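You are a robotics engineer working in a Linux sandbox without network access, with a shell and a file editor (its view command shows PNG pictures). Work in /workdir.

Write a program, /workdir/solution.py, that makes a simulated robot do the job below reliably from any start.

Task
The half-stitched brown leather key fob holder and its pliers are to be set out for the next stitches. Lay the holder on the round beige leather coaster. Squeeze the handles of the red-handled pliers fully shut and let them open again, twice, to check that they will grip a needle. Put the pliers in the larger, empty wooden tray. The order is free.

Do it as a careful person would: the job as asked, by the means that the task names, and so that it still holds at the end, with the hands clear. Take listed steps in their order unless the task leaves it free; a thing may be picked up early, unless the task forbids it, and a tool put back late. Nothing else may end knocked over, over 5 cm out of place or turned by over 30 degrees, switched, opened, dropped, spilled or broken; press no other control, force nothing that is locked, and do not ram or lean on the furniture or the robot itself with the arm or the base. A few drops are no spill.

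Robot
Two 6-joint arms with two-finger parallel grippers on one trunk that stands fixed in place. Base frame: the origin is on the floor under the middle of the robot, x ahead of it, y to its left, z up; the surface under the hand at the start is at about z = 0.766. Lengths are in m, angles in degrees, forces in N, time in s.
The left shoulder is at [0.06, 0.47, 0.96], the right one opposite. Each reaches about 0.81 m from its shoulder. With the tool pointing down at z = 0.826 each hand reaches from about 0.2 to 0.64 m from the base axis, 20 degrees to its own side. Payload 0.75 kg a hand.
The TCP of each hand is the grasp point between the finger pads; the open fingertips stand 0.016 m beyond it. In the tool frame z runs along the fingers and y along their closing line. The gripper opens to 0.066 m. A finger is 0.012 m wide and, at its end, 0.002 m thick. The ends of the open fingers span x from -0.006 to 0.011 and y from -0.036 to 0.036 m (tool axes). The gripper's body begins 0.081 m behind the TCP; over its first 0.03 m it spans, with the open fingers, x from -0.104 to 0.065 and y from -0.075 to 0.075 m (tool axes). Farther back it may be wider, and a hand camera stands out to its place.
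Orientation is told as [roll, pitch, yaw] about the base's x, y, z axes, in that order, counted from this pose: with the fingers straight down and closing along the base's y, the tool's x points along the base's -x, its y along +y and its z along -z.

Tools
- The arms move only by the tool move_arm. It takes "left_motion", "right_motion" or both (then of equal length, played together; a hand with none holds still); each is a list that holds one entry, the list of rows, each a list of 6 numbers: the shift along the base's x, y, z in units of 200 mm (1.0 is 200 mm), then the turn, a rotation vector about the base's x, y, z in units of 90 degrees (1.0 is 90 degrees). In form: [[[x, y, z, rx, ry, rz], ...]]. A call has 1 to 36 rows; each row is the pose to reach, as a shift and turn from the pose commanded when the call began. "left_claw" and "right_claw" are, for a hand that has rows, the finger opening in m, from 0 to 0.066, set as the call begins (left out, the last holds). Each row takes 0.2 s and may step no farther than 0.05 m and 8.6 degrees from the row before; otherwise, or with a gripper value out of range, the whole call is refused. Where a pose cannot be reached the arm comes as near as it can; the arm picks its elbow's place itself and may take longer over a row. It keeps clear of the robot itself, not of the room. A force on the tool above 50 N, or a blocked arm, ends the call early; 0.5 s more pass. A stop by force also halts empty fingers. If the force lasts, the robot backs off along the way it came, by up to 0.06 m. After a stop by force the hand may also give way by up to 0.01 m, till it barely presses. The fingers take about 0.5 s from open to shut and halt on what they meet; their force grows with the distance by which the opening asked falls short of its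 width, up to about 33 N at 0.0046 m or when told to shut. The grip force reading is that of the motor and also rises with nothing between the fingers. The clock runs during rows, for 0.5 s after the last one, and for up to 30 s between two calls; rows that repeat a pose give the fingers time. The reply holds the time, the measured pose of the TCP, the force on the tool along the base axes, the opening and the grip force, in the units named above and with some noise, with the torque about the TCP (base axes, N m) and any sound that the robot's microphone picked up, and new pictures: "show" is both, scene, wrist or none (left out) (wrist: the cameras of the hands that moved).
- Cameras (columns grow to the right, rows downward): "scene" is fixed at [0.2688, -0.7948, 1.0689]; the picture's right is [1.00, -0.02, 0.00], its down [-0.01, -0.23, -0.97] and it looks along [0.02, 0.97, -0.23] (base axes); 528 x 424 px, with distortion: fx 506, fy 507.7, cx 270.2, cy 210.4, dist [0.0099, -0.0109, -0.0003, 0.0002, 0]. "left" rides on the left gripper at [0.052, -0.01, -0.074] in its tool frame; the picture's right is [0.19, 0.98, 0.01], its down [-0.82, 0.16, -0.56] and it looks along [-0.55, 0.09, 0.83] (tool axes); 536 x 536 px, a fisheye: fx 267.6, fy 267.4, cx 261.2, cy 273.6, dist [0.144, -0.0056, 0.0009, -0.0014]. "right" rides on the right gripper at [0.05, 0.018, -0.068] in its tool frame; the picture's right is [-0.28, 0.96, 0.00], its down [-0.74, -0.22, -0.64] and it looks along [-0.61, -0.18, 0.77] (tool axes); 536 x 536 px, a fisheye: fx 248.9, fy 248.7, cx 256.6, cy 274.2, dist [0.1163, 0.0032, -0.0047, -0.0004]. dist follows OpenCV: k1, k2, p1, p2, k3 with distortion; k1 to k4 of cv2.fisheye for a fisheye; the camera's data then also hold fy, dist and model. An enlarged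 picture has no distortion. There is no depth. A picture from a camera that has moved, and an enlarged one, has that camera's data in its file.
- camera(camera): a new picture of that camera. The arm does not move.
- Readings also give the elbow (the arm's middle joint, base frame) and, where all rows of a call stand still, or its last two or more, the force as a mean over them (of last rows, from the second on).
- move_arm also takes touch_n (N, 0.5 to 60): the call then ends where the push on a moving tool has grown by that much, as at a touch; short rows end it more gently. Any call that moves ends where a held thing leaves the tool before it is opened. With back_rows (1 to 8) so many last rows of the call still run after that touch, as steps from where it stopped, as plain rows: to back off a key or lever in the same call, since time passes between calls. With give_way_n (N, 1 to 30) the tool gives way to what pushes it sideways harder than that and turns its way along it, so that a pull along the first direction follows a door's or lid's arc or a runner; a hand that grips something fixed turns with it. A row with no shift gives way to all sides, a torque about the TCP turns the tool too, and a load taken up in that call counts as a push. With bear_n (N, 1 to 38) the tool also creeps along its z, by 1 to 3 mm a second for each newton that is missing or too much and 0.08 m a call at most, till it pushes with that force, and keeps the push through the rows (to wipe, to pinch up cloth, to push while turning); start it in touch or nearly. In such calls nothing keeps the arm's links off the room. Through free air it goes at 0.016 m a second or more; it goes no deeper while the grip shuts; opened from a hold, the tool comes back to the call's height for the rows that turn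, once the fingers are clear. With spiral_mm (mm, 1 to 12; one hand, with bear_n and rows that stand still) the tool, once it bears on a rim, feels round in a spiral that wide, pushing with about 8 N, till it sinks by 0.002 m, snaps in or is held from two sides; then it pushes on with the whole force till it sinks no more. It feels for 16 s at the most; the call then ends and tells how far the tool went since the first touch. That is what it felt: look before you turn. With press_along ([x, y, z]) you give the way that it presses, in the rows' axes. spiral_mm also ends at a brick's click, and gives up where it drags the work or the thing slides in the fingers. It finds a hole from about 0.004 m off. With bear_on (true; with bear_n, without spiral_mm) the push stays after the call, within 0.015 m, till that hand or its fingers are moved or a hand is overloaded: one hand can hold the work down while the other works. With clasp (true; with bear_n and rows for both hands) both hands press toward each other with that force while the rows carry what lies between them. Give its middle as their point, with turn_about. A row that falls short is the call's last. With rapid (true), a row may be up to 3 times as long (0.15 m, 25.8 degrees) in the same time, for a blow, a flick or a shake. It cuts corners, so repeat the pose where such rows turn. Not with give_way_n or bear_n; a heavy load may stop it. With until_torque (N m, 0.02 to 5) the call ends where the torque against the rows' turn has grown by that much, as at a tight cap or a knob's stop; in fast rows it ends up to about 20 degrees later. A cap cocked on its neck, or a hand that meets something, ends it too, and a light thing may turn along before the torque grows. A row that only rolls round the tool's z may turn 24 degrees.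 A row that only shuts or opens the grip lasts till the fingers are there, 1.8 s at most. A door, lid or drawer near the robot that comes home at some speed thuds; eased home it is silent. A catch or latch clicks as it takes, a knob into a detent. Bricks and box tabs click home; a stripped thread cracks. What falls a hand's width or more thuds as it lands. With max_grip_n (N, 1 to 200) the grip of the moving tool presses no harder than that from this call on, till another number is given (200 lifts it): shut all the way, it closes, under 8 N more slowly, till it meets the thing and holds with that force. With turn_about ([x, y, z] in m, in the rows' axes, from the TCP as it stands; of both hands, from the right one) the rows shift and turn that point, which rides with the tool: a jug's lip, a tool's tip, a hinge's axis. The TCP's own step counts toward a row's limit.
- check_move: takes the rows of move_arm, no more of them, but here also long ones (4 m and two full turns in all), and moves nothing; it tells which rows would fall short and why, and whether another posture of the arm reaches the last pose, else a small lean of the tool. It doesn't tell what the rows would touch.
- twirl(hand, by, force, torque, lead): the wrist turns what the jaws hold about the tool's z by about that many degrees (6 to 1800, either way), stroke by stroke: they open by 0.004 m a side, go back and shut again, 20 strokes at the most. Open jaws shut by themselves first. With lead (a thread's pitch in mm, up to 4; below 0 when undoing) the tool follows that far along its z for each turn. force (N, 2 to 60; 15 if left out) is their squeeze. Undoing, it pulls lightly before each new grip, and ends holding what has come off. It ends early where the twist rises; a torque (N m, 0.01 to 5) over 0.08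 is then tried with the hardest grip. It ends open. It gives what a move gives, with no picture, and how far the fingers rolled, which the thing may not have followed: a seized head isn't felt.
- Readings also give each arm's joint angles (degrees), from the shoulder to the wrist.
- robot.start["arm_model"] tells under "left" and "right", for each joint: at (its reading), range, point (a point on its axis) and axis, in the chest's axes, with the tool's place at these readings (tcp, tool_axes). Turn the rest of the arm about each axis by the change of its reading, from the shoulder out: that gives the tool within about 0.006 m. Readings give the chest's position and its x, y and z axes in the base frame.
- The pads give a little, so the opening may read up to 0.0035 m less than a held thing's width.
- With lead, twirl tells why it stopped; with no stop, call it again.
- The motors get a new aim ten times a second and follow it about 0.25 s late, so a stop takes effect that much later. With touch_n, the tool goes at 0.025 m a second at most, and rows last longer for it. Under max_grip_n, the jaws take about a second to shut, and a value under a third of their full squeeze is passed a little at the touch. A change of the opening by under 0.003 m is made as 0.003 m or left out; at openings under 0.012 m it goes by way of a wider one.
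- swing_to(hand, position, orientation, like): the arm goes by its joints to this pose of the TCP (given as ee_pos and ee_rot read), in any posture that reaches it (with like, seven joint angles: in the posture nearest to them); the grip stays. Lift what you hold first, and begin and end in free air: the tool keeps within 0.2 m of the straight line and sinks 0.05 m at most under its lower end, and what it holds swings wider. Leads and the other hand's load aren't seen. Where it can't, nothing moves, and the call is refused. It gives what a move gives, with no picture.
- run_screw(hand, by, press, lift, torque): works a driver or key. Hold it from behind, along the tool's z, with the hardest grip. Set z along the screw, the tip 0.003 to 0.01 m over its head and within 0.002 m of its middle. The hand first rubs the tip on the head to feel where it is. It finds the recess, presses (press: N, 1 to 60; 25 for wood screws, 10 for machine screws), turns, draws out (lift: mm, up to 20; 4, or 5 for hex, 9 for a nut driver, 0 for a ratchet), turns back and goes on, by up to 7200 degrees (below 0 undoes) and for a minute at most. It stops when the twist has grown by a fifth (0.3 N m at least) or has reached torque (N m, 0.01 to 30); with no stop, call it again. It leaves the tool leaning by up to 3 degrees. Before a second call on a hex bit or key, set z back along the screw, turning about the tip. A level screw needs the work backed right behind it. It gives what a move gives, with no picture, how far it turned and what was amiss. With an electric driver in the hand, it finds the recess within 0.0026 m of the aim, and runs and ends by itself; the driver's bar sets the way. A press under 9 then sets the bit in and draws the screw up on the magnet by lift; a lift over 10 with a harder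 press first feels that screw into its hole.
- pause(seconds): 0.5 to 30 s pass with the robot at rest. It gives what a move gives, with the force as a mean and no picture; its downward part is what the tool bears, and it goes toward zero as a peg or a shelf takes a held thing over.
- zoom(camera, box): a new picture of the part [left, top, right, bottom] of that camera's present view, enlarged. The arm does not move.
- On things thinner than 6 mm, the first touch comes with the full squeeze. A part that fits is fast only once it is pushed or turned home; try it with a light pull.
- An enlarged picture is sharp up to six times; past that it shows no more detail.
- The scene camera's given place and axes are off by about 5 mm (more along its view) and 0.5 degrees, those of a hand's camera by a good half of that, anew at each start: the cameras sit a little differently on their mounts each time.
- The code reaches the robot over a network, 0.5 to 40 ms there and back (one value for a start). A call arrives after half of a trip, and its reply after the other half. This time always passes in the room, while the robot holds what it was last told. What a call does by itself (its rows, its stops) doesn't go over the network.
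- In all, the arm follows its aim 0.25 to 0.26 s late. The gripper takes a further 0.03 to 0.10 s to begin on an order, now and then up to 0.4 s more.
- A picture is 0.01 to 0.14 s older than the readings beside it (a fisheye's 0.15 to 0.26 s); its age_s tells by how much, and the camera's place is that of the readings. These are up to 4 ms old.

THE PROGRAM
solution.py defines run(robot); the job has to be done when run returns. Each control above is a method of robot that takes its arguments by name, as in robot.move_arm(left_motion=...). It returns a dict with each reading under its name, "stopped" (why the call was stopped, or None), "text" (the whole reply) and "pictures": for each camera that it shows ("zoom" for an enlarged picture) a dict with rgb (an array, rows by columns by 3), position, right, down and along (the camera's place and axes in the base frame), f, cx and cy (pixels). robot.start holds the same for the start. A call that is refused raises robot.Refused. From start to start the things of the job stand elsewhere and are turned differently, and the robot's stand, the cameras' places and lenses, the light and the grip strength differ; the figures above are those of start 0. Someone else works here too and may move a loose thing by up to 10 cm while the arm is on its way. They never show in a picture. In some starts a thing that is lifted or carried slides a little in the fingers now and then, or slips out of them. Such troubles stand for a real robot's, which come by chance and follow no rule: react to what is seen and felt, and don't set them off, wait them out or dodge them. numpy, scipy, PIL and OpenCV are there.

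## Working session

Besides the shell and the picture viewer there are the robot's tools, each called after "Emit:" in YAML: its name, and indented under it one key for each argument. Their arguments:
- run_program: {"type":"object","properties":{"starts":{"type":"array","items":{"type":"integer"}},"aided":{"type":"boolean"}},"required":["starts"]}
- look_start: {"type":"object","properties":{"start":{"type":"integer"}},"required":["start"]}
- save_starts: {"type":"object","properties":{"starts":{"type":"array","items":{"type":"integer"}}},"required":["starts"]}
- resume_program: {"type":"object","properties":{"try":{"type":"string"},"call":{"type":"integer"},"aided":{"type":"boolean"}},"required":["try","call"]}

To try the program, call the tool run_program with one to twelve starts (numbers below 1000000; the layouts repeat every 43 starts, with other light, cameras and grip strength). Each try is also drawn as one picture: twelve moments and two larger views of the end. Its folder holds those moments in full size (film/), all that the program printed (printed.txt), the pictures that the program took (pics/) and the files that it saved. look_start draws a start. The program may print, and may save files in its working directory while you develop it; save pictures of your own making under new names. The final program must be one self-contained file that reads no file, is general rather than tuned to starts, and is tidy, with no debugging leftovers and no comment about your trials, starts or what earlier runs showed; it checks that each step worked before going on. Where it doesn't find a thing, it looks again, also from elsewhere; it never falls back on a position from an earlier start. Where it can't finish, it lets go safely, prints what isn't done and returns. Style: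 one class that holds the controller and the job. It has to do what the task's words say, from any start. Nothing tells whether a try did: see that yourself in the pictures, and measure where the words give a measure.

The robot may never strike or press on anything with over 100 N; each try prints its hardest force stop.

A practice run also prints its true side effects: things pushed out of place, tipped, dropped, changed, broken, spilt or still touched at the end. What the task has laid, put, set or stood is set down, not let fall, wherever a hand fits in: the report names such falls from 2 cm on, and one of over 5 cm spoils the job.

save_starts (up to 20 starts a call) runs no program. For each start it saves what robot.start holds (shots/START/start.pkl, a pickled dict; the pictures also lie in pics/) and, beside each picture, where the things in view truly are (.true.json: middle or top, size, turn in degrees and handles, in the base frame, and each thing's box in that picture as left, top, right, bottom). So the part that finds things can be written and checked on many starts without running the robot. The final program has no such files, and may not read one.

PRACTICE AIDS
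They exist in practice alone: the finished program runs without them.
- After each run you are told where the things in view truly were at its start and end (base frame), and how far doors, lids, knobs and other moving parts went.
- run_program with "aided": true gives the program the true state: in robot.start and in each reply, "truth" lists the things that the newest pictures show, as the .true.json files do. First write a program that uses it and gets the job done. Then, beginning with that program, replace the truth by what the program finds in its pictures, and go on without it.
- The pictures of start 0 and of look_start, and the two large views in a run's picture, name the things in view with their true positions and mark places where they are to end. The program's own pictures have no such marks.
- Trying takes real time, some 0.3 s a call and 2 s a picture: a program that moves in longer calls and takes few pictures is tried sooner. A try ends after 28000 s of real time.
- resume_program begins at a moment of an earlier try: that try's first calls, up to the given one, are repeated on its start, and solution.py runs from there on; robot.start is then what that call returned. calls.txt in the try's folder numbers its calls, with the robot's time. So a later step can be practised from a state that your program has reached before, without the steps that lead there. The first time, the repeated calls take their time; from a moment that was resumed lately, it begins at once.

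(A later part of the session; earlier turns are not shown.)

View /workdir/view/a.png

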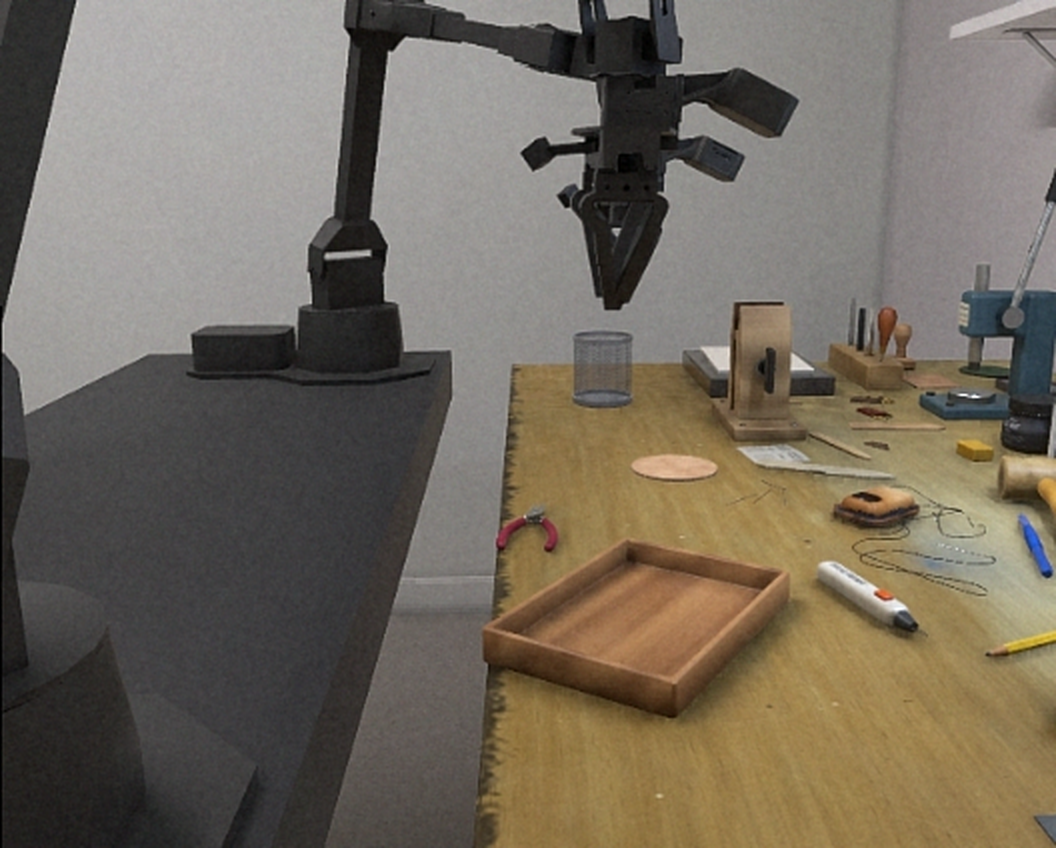

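View /workdir/view/b.png

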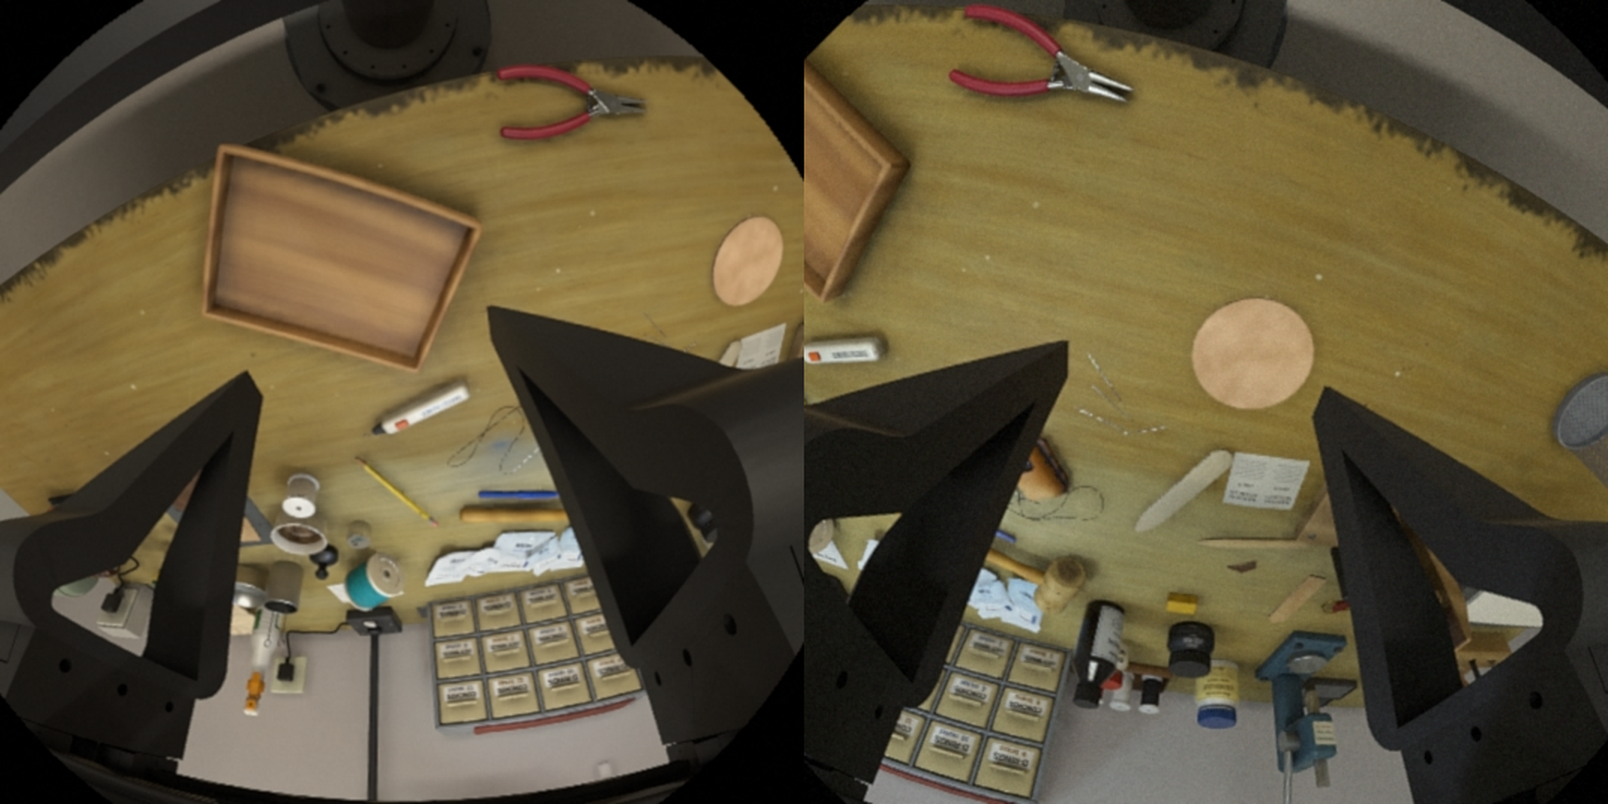

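```bash
cd /workdir && python3 -c "
from PIL import Image, ImageDraw
for n,ss in enumerate([range(1,10),range(10,19)]):
    W=Image.new('RGB',(528*3,424*3))
    for i,s in enumerate(ss):
        im=Image.open(f'shots/{s}/pics/000_scene.png').convert('RGB'); print(s,im.size)
        ImageDraw.Draw(im).text((5,5),str(s),fill='yellow')
        W.paste(im,(528*(i%3),424*(i//3)))
    W.save(f'view/sc{n}.png')
"
```

```text
1 (528, 424)
2 (528, 424)
3 (528, 424)
4 (528, 424)
5 (528, 424)
6 (528, 424)
7 (528, 424)
8 (528, 424)
9 (528, 424)
10 (528, 424)
11 (528, 424)
12 (528, 424)
13 (528, 424)
14 (528, 424)
15 (528, 424)
16 (528, 424)
17 (528, 424)
18 (528, 424)
```

View /workdir/view/sc0.png

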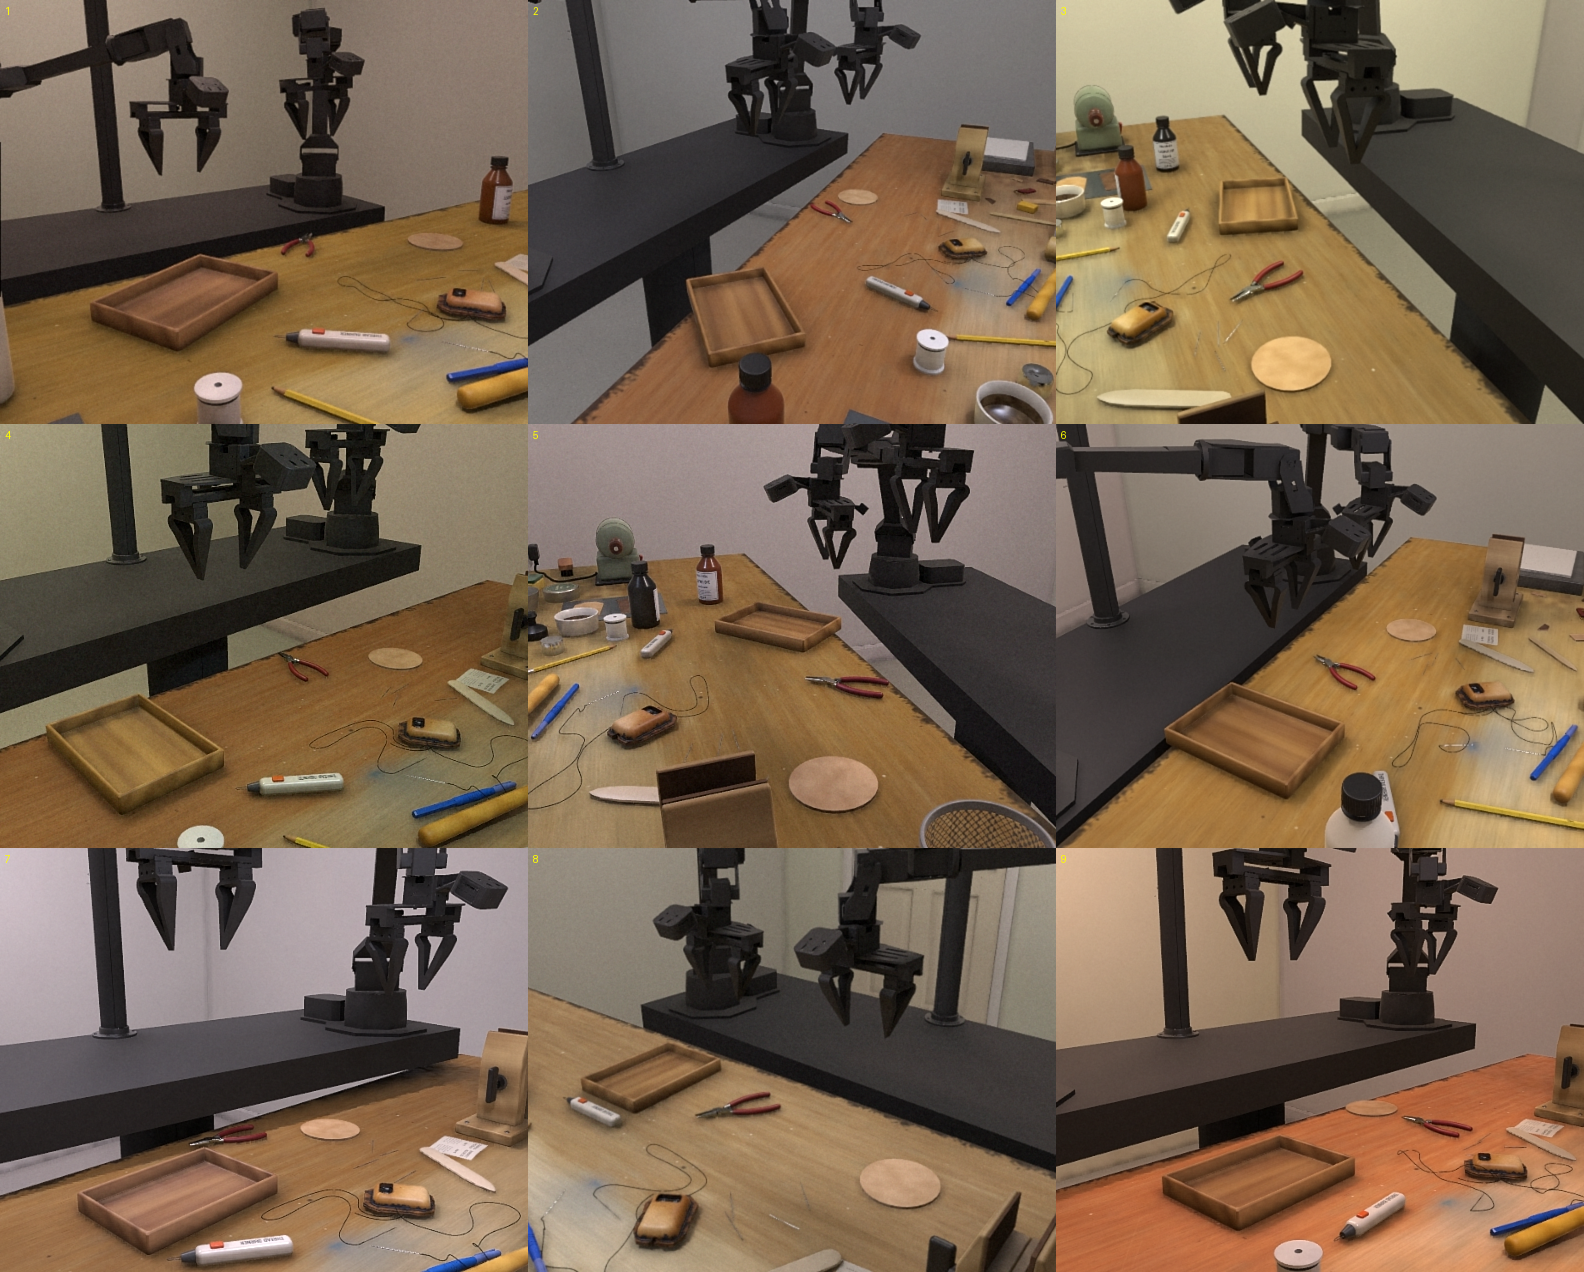

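View /workdir/view/sc1.png

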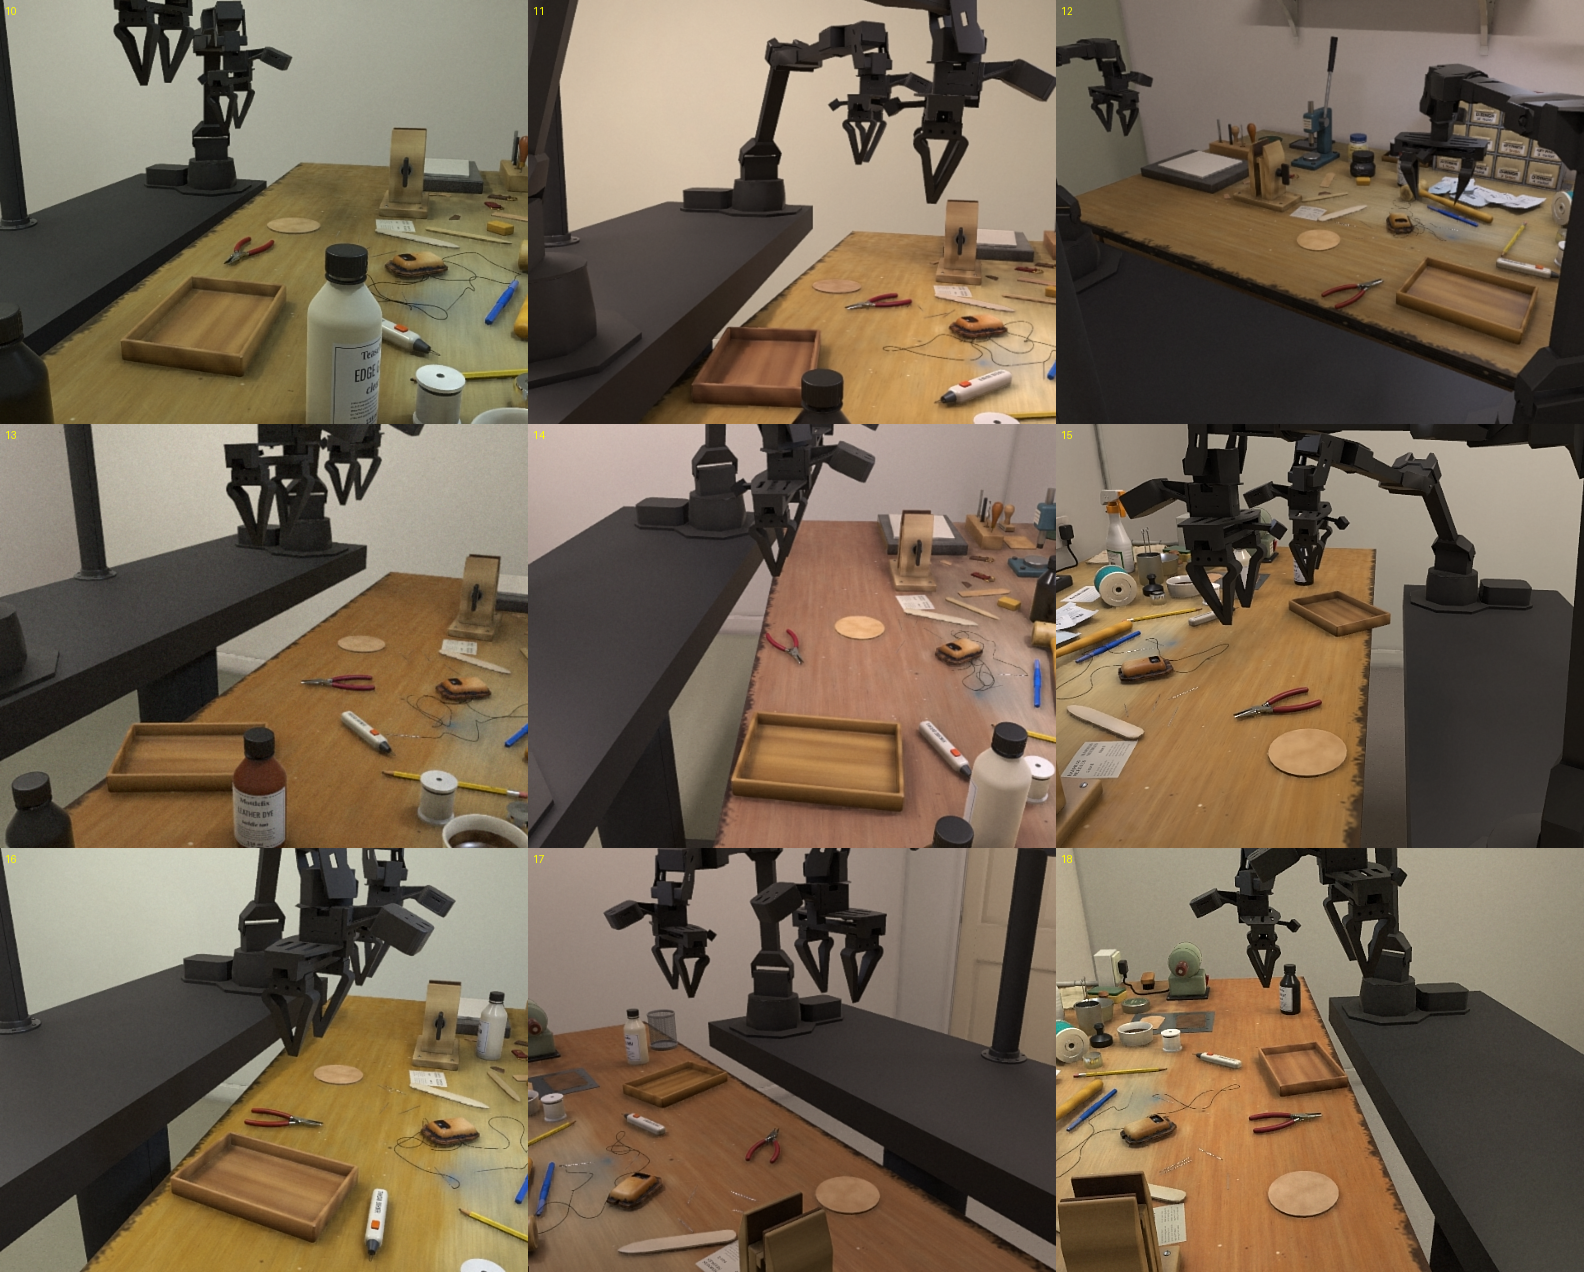

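```bash
cd /workdir && python3 -c "
from PIL import Image, ImageDraw
for n,ss in enumerate([[1,2,4,7,9,12]]):
    W=Image.new('RGB',(536*4,536*3))
    for i,s in enumerate(ss):
      for k,c in enumerate(('right','left')):
        im=Image.open(f'shots/{s}/pics/000_{c}.png').convert('RGB'); print(s,im.size)
        ImageDraw.Draw(im).text((5,5),str(s)+c,fill='yellow')
        W.paste(im,(536*(2*(i%2)+k),536*(i//2)))
    W.save(f'view/w{n}.png')
"
python3 -c "
import pickle,numpy as np
from scipy.spatial.transform import Rotation as R
for s in range(20):
    d=pickle.load(open(f'/workdir/shots/{s}/start.pkl','rb'))
    for h in ('left','right'):
        Rm=R.from_euler('xyz',d[h+'_ee_rot'],degrees=True).as_matrix()@np.diag([-1,1,-1])
        p=d['pictures'][h]
        print(s,h[0],np.round(Rm.T@(p['position']-d[h+'_ee_pos']),3),np.round(Rm.T@p['along'],2),np.round(Rm.T@p['right'],2),p['f'],p['model'],d[h+'_opening'],d['arm_model'][h]['point'][1],d[h+'_ee_rot'])
"

```

```text
1 (536, 536)
1 (536, 536)
2 (536, 536)
2 (536, 536)
4 (536, 536)
4 (536, 536)
7 (536, 536)
7 (536, 536)
9 (536, 536)
9 (536, 536)
12 (536, 536)
12 (536, 536)
0 l [ 0.052 -0.01  -0.074] [-0.55  0.09  0.83] [0.19 0.98 0.01] 267.6 fisheye 0.0659 [0.06, 0.47, 0.0] [0.5, 0.5, -0.1]
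0 r [ 0.049  0.018 -0.068] [-0.61 -0.18  0.77] [-0.28  0.96 -0.  ] 248.9 fisheye 0.0659 [0.06, -0.47, 0.0] [-0.7, 0.5, 0.1]
1 l [ 0.054 -0.013 -0.074] [-0.59  0.21  0.78] [ 0.33  0.94 -0.01] 238.8 fisheye 0.066 [0.06, 0.47, 0.0] [0.4, 0.5, 0.0]
1 r [ 0.055  0.01  -0.073] [-0.59 -0.17  0.79] [-0.19  0.98  0.07] 242.5 fisheye 0.066 [0.06, -0.47, 0.0] [-0.8, 0.5, 0.0]
2 l [ 0.046 -0.017 -0.07 ] [-0.6   0.17  0.78] [0.31 0.95 0.03] 227.8 fisheye 0.066 [0.06, 0.47, 0.0] [0.5, 0.5, -0.1]
2 r [ 0.047  0.014 -0.068] [-0.55 -0.15  0.82] [-0.2   0.98  0.05] 246.5 fisheye 0.066 [0.06, -0.47, 0.0] [-0.7, 0.5, 0.0]
3 l [ 0.048 -0.01  -0.071] [-0.63  0.13  0.76] [0.31 0.95 0.1 ] 242.6 fisheye 0.0659 [0.06, 0.47, 0.0] [0.7, 0.5, -0.1]
3 r [ 0.055  0.015 -0.071] [-0.52 -0.19  0.83] [-0.29  0.96  0.04] 248.8 fisheye 0.0659 [0.06, -0.47, 0.0] [-0.5, 0.4, 0.1]
4 l [ 0.059 -0.011 -0.075] [-0.6   0.09  0.8 ] [0.21 0.98 0.05] 246.5 fisheye 0.0659 [0.06, 0.47, 0.0] [0.7, 0.5, -0.1]
4 r [ 0.058  0.012 -0.073] [-0.63 -0.15  0.77] [-0.21  0.98  0.02] 258.0 fisheye 0.0659 [0.06, -0.47, 0.0] [-0.5, 0.6, 0.0]
5 l [ 0.054 -0.014 -0.072] [-0.53  0.17  0.83] [0.3  0.95 0.  ] 257.4 fisheye 0.0659 [0.06, 0.47, 0.0] [0.5, 0.3, 0.1]
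5 r [ 0.047  0.016 -0.071] [-0.57 -0.11  0.81] [-0.25  0.97 -0.05] 236.1 fisheye 0.0659 [0.06, -0.47, 0.0] [-0.7, 0.5, 0.1]
6 l [ 0.056 -0.02  -0.074] [-0.64  0.14  0.76] [ 0.2   0.98 -0.01] 252.6 fisheye 0.066 [0.06, 0.47, 0.0] [0.6, 0.4, 0.0]
6 r [ 0.046  0.008 -0.069] [-0.57 -0.19  0.8 ] [-0.27  0.96  0.04] 241.4 fisheye 0.066 [0.06, -0.47, 0.0] [-0.6, 0.4, 0.1]
7 l [ 0.053 -0.008 -0.069] [-0.58  0.11  0.81] [0.2  0.98 0.01] 264.4 fisheye 0.066 [0.06, 0.47, 0.0] [0.5, 0.7, -0.1]
7 r [ 0.05   0.012 -0.07 ] [-0.53 -0.18  0.83] [-0.24  0.97  0.05] 263.4 fisheye 0.066 [0.06, -0.47, 0.0] [-0.7, 0.3, -0.1]
8 l [ 0.051 -0.008 -0.072] [-0.58  0.08  0.81] [0.29 0.95 0.11] 267.6 fisheye 0.0661 [0.06, 0.47, 0.0] [0.7, 0.4, 0.0]
8 r [ 0.05   0.016 -0.072] [-0.62 -0.1   0.78] [-0.24  0.97 -0.06] 256.5 fisheye 0.0661 [0.06, -0.47, 0.0] [-0.6, 0.5, 0.1]
9 l [ 0.055 -0.016 -0.075] [-0.63  0.12  0.77] [ 0.16  0.99 -0.03] 239.1 fisheye 0.066 [0.06, 0.47, 0.0] [0.6, 0.5, 0.0]
9 r [ 0.044  0.018 -0.07 ] [-0.62 -0.19  0.76] [-0.35  0.94 -0.04] 267.3 fisheye 0.066 [0.06, -0.47, 0.0] [-0.4, 0.4, -0.1]
10 l [ 0.053 -0.009 -0.07 ] [-0.57  0.18  0.8 ] [0.33 0.94 0.03] 230.3 fisheye 0.066 [0.06, 0.47, 0.0] [0.7, 0.3, -0.1]
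10 r [ 0.055  0.01  -0.074] [-0.59 -0.09  0.8 ] [-0.25  0.97 -0.07] 234.7 fisheye 0.066 [0.06, -0.47, 0.0] [-0.4, 0.5, 0.0]
11 l [ 0.047 -0.009 -0.069] [-0.6   0.17  0.78] [ 0.23  0.97 -0.03] 252.9 fisheye 0.0659 [0.06, 0.47, 0.0] [0.7, 0.5, 0.0]
11 r [ 0.053  0.015 -0.073] [-0.62 -0.15  0.77] [-0.19  0.98  0.04] 239.2 fisheye 0.0659 [0.06, -0.47, 0.0] [-0.3, 0.7, 0.1]
12 l [ 0.049 -0.011 -0.069] [-0.61  0.19  0.77] [0.3  0.95 0.01] 259.5 fisheye 0.0659 [0.06, 0.47, 0.0] [-1.0, 1.8, 0.1]
12 r [ 0.05   0.014 -0.068] [-0.61 -0.2   0.77] [-0.29  0.96  0.02] 246.3 fisheye 0.0659 [0.06, -0.47, 0.0] [-0.4, 0.6, 0.0]
13 l [ 0.047 -0.017 -0.072] [-0.64  0.13  0.76] [ 0.19  0.98 -0.01] 259.7 fisheye 0.0659 [0.06, 0.47, 0.0] [0.6, 0.5, -0.1]
13 r [ 0.054  0.013 -0.072] [-0.56 -0.12  0.82] [-0.21  0.98 -0.  ] 231.9 fisheye 0.0659 [0.06, -0.47, 0.0] [-0.5, 0.6, 0.1]
14 l [ 0.055 -0.016 -0.072] [-0.55  0.19  0.81] [ 0.24  0.97 -0.06] 262.3 fisheye 0.066 [0.06, 0.47, 0.0] [0.7, 0.5, 0.0]
14 r [ 0.051  0.012 -0.069] [-0.61 -0.21  0.76] [-0.27  0.96  0.05] 236.4 fisheye 0.066 [0.06, -0.47, 0.0] [-0.6, 0.5, 0.0]
15 l [ 0.054 -0.015 -0.072] [-0.64  0.13  0.76] [0.22 0.97 0.02] 253.9 fisheye 0.066 [0.06, 0.47, 0.0] [0.4, 0.4, 0.0]
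15 r [ 0.051  0.017 -0.068] [-0.62 -0.18  0.77] [-0.3   0.95 -0.02] 255.7 fisheye 0.066 [0.06, -0.47, 0.0] [-0.6, 0.6, 0.2]
16 l [ 0.052 -0.016 -0.071] [-0.56  0.13  0.82] [ 0.21  0.98 -0.01] 249.9 fisheye 0.0659 [0.06, 0.47, 0.0] [0.4, 0.6, 0.0]
16 r [ 0.048  0.012 -0.069] [-0.61 -0.19  0.77] [-0.26  0.96  0.04] 250.7 fisheye 0.0659 [0.06, -0.47, 0.0] [-0.6, 0.7, 0.1]
17 l [ 0.048 -0.016 -0.073] [-0.61  0.14  0.78] [0.27 0.96 0.03] 246.9 fisheye 0.0661 [0.06, 0.47, 0.0] [0.7, 0.5, 0.0]
17 r [ 0.05   0.017 -0.071] [-0.54 -0.14  0.83] [-0.27  0.96 -0.02] 267.7 fisheye 0.0661 [0.06, -0.47, 0.0] [-0.4, 0.7, 0.0]
18 l [ 0.047 -0.012 -0.071] [-0.58  0.13  0.8 ] [ 0.2   0.98 -0.01] 231.1 fisheye 0.0661 [0.06, 0.47, 0.0] [0.7, 0.4, 0.0]
18 r [ 0.045  0.015 -0.068] [-0.59 -0.22  0.78] [-0.27  0.96  0.07] 236.9 fisheye 0.0661 [0.06, -0.47, 0.0] [-0.6, 0.6, 0.1]
19 l [ 0.055 -0.012 -0.071] [-0.56  0.08  0.82] [ 0.14  0.99 -0.  ] 275.9 fisheye 0.0661 [0.06, 0.47, 0.0] [0.5, 0.6, -0.1]
19 r [ 0.048  0.012 -0.072] [-0.56 -0.21  0.8 ] [-0.32  0.95  0.02] 228.6 fisheye 0.0661 [0.06, -0.47, 0.0] [-0.7, 0.4, 0.1]
```

View /workdir/view/w0.png

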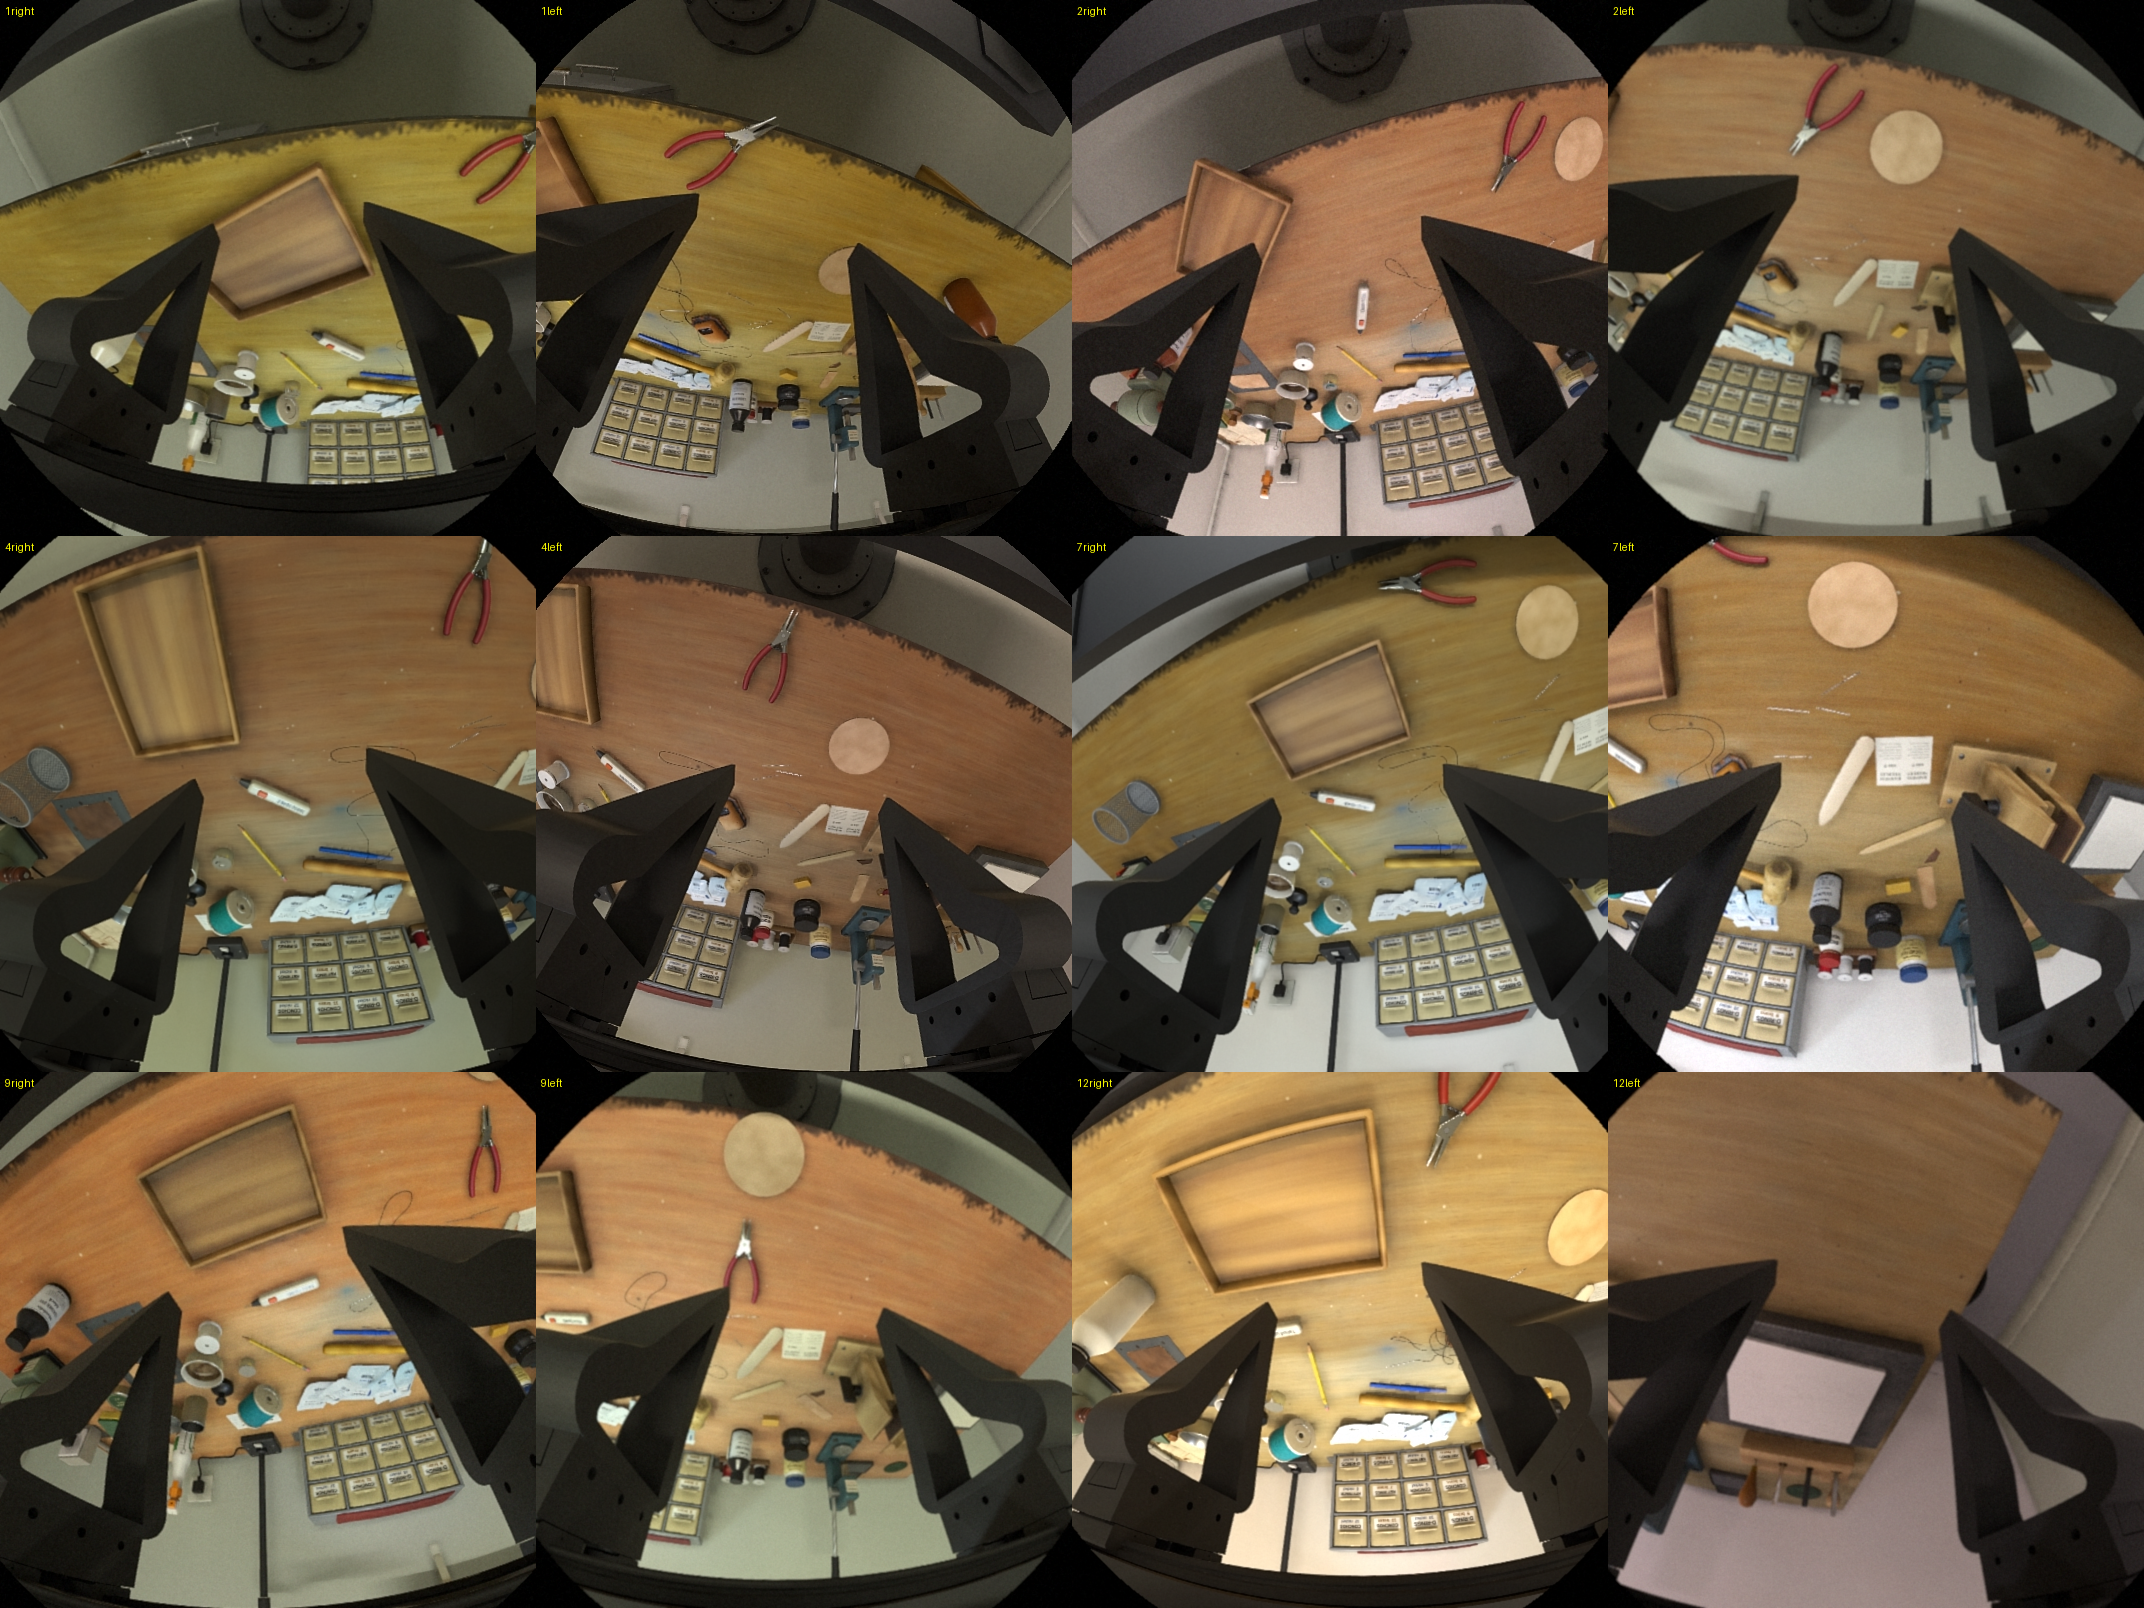

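```bash
cd /workdir && cat > tools/geo.py <<'EOF'
import numpy as np, cv2, json, pickle
from scipy.spatial.transform import Rotation as Rot
from scipy.optimize import least_squares
R0=np.diag([-1.,1,-1])
def toolR(rpy): return Rot.from_euler('xyz',rpy,degrees=True).as_matrix()@R0
class Cam:
    def __init__(s,p,R=None,t=None):
        s.p=p; s.t=np.array(p['position'],float) if t is None else t
        if R is None:
            R=np.array([p['right'],p['down'],p['along']],float).T
            u,_,v=np.linalg.svd(R); R=u@v
        s.R=R; s.f=np.array([p['f'],p.get('fy',p['f'])]); s.c=np.array([p['cx'],p['cy']]); s.k=p.get('dist'); s.model=p.get('model')
    def moved(s,x): return Cam(s.p,Rot.from_rotvec(x[:3]).as_matrix()@s.R,s.t+x[3:6])
    def proj(s,P):
        q=(np.asarray(P,float)-s.t)@s.R
        if s.model=='fisheye':
            r=np.hypot(q[...,0],q[...,1])+1e-12; th=np.arctan2(r,q[...,2]); k=s.k; t2=th*th
            d=th*(1+t2*(k[0]+t2*(k[1]+t2*(k[2]+t2*k[3]))))
            u=q[...,:2]*(d/r)[...,None]
        else:
            u=q[...,:2]/np.maximum(q[...,2:],1e-3)
            if s.model=='radial':
                k=s.k; r2=np.minimum((u**2).sum(-1),1.5); x,y=u[...,0],u[...,1]; g=1+r2*(k[0]+r2*(k[1]+r2*k[4]))
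                u=np.stack([x*g+2*k[2]*x*y+k[3]*(r2+2*x*x),y*g+k[2]*(r2+2*y*y)+2*k[3]*x*y],-1)
        return u*s.f+s.c
    def ortho(s,c,z,half=(0.1,0.1),res=0.0005,yaw=0,img=None):
        a=np.arange(-half[0],half[0],res); b=np.arange(half[1],-half[1],-res)
        A,B=np.meshgrid(a,b); cs,sn=np.cos(yaw),np.sin(yaw)
        P=np.stack([c[0]+A*cs-B*sn,c[1]+A*sn+B*cs,np.full_like(A,z)],-1)
        u=s.proj(P).astype(np.float32)
        return cv2.remap(s.p['rgb'] if img is None else img,u[...,0],u[...,1],cv2.INTER_CUBIC)
def obb(t):
    c=np.array(t['centre']); sz=np.array(t['size'])/2; y=np.radians(t['yaw'])
    R=Rot.from_euler('z',y).as_matrix()
    g=np.array([[a,b,d] for a in(-1,1) for b in(-1,1) for d in(-1,1)])*sz
    return c+g@R.T
def truecam(p,things,verbose=False):
    cam=Cam(p); H,W=p['rgb'].shape[:2]
    T=[t for t in things if 'size' in t and 'box' in t and abs(t.get('tilt',0))<3 and isinstance(t['box'],list)]
    T=[t for t in T if min(t['box'])>-20 and t['box'][2]<W+20 and t['box'][3]<H+20]
    def res(x):
        c=cam.moved(x); r=[]
        for t in T:
            u=c.proj(obb(t)); r+=list(np.r_[u.min(0),u.max(0)]-t['box'])
        return np.r_[r,x[3:]/0.02,x[:3]/0.2]
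    s=least_squares(res,np.zeros(6),loss='soft_l1',x_scale=[.01]*3+[.003]*3)
    if verbose: print([(t['name'],np.round(s.fun[4*i:4*i+4],1)) for i,t in enumerate(T)])
    return cam.moved(s.x),s.x,len(T),np.median(np.abs(s.fun[:-6])) if T else 0
EOF
python3 -c "
import sys; sys.path.insert(0,'tools')
from geo import *
np.set_printoptions(suppress=True,linewidth=200)
for s in range(20):
    d=pickle.load(open(f'shots/{s}/start.pkl','rb'))
    for c in ('scene','left','right'):
        T=json.load(open(f'shots/{s}/pics/000_{c}.true.json'))['things']
        cam,x,n,e=truecam(d['pictures'][c],T)
        ex=''
        if c!='scene':
            c0=Cam(d['pictures'][c]); tcp=cam.t+cam.R@c0.R.T@(d[c+'_ee_pos']-c0.t); ex=np.round((tcp-d[c+'_ee_pos'])*1000,1)
        print(s,c,np.round(np.degrees(x[:3]),1),np.round(x[3:]*1000,1),n,round(e,2),ex)
"

```

```text
0 scene [-0.2  1.   0.3] [  7.3 -18.2  12. ] 9 1.62 
0 left [-3.6 -4.2  4.5] [-26.3   0.6 -15.1] 6 2.9 [-21.9   0.3 -11.8]
0 right [ 1.6 -4.1 -0.9] [-26.5  -0.6 -18.7] 6 5.2 [-22.1   0.5 -15.5]
1 scene [-0.7  0.8  0.6] [ 23.  -10.8   5.2] 10 2.31 
1 left [ 0.7 -0.  -0.3] [13.3  0.1 26.4] 7 4.98 [13.4  0.7 26.5]
1 right [-2.2  6.6  2.8] [ 1.7 -5.8 75.4] 3 2.27 [-6.5 -6.3 70. ]
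2 scene [0.1 0.9 0.4] [ 13.3 -13.1   4.2] 10 1.62 
2 left [-5.8  3.6 -2.9] [18.2 39.8 34.3] 6 2.87 [14.3 30.2 30.3]
2 right [ 3.   1.4 -0.2] [3.7 4.3 7.2] 5 1.35 [2.  7.8 5.5]
3 scene [ 1.4  0.7 -0.7] [ 4.2  4.1 28.1] 11 0.96 
3 left [ 2.6 -6.1  0.5] [-17.2  -0.8 -19.2] 5 2.66 [-10.1   2.7 -13.1]
3 right [ 3.1 -3.1 -0.6] [-15.4   8.3  -5.4] 7 1.75 [-11.7  11.6  -3.1]
4 scene [ 0.4  0.7 -0.1] [ 9.  -3.6 -5.7] 8 1.99 
4 left [ 2.   1.  -0.5] [ -4.1 -11.1  29.1] 5 2.42 [-5.3 -9.  28.5]
4 right [ 2.3 -5.3 -0.4] [-35.1 -12.7 -26.7] 5 1.95 [-28.6 -10.4 -21.6]
5 scene [ 0.2 -0.  -0.3] [10.4 21.8  8.2] 12 2.54 
5 left [-8.6 -1.   0.6] [-5.6 44.5 23.9] 3 1.67 [-4.4 34.  23.5]
5 right [-1.4 -2.4  0.6] [ -1.7   9.7 -10.3] 8 2.15 [ 1.4  8.4 -7.9]
6 scene [-0.   1.1  0.9] [ 30.3 -16.2  20.4] 7 3.52 
6 left [-1.7  1.4 -2.6] [-11.1  22.3  20.9] 6 1.64 [-12.   17.5  19. ]
6 right [-0.1 -4.4 -3.3] [-18.6  15.6  -9. ] 5 2.64 [-14.   12.8  -5.3]
7 scene [-0.3  1.2  0.7] [13.6 -2.9 -3.2] 6 2.02 
7 left [-3.   6.1 -1. ] [23.7 31.1 18.4] 7 2.97 [16.1 26.5 12.9]
7 right [-0.6 -4.6 -0.3] [-17.5   3.8  -7.5] 7 2.65 [-12.1   2.8  -3.2]
8 scene [ 1.3  0.2 -1.2] [25.  12.4 33.4] 10 1.38 
8 left [-2.   1.1  0.5] [-4.4  0.7 11.5] 5 2.72 [-5.9 -1.4 10.2]
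8 right [-2.3  0.8  1.5] [6.9 0.9 1.9] 4 1.55 [ 6.3 -0.6  1.9]
9 scene [-0.4  0.1  0.8] [ 14.1 -13.9   9.3] 8 2.84 
9 left [-0.9  0.4  1.6] [7.7 5.  2.3] 4 1.58 [6.8 5.4 1.7]
9 right [-1.3 -5.   0.6] [-19.1   5.5 -11.2] 6 1.46 [-13.    4.5  -6.7]
10 scene [-0.8  1.3  0.6] [ 24.9 -36.   14.3] 9 2.41 
10 left [ 2.7 -1.6  2.2] [-13.  -16.7   5.5] 4 3.21 [-11.5 -11.4   7.6]
10 right [ 0.7 -2.7  1.4] [-19.4   0.1  -3.3] 6 1.58 [-15.7   2.3  -0.8]
11 scene [ 0.9 -0.8 -1.2] [-9.  -8.1 -5. ] 6 2.83 
11 left [ 9.5 -9.5 -9.5] [-61.3 -37.   -3.3] 3 4.15 [-48.7 -35.    7.4]
11 right [ 2.8  4.5 -1.3] [14.9 -0.8 18.3] 9 2.12 [ 8.6  1.8 13.7]
12 scene [-0.3 -0.2 -0.9] [-16.1   8.9   1.5] 10 1.58 
12 left [ -6.8   1.7 -15.7] [11.9 95.6 10.8] 2 0.66 [ 9.6 74.4  9.5]
12 right [-1.7 -3.4  5.4] [-13.2   8.9  -1.6] 7 3.53 [-8.  12.   1.9]
13 scene [-0.5  0.2 -0. ] [  7.  -12.3  11.8] 9 2.1 
13 left [ 0.9 -3.1  0.7] [-32.9  -8.   -1. ] 5 4.45 [-29.2  -6.3   1.9]
13 right [-0.1 -5.9  0.6] [-19.1   6.7 -13.4] 10 3.63 [-11.9   7.2  -7.5]
14 scene [-1.3  0.5 -0.4] [ -8.6 -29.1  40.4] 9 4.36 
14 left [-0.9  1.1  3.1] [ 5.1  0.5 10.3] 5 4.96 [2.7 2.2 9. ]
14 right [  0.1 -14.4  -1. ] [-65.9  20.9 -47.7] 6 4.04 [-50.5  20.  -33.1]
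15 scene [ 0.1 -0.4  0.8] [-21.7  16.7   6.5] 8 1.7 
15 left [ 1.8 -3.8 -2.5] [ -9.3   2.5 -21. ] 2 1.35 [ -4.    2.1 -16.8]
15 right [ 2.  -0.9  2. ] [ 13.2 -35.1  -7.4] 6 6.86 [ 14.9 -30.9  -7.1]
16 scene [ 0.2  0.5 -0.7] [-8.2 -9.1 -3.6] 7 2.31 
16 left [17.2  3.4  3.6] [   2.6 -106.3    5.6] 3 3.14 [ -3.3 -82.5  11.4]
16 right [ 0.2 -4.2 -4.3] [-30.6   5.2  -4.8] 6 2.65 [-26.8   1.8  -1.3]
17 scene [ 0.3  1.4 -1.7] [41.7 18.4 27.7] 9 2.1 
17 left [-0.9  1.  -0.2] [-21.8   0.2  12.5] 4 2.9 [-23.1  -1.2  11.4]
17 right [ 1.  -2.9  1.6] [ -5.2 -20.3  -3.5] 8 4.85 [ -1.2 -17.7  -1.2]
18 scene [0.9 0.2 0.9] [-6.1 27.4 20.1] 9 1.61 
18 left [-1.8 -1.   2. ] [-33.5 -21.9   0.8] 5 2.59 [-32.6 -22.6   1.2]
18 right [-1.9 -2.8 -2.1] [-10.5   3.3  -5.5] 7 2.79 [-7.8 -0.5 -2.7]
19 scene [-0.2  1.7  0.5] [ 28.5  -1.  -12.6] 9 2.69 
19 left [-0.4  1.5  0.5] [-2.4 -9.  13.6] 7 1.96 [-4.4 -9.  12.1]
19 right [-0.2 -3.9 -1.3] [-23.1   3.2 -10.5] 4 1.03 [-18.6   1.9  -7.1]
```

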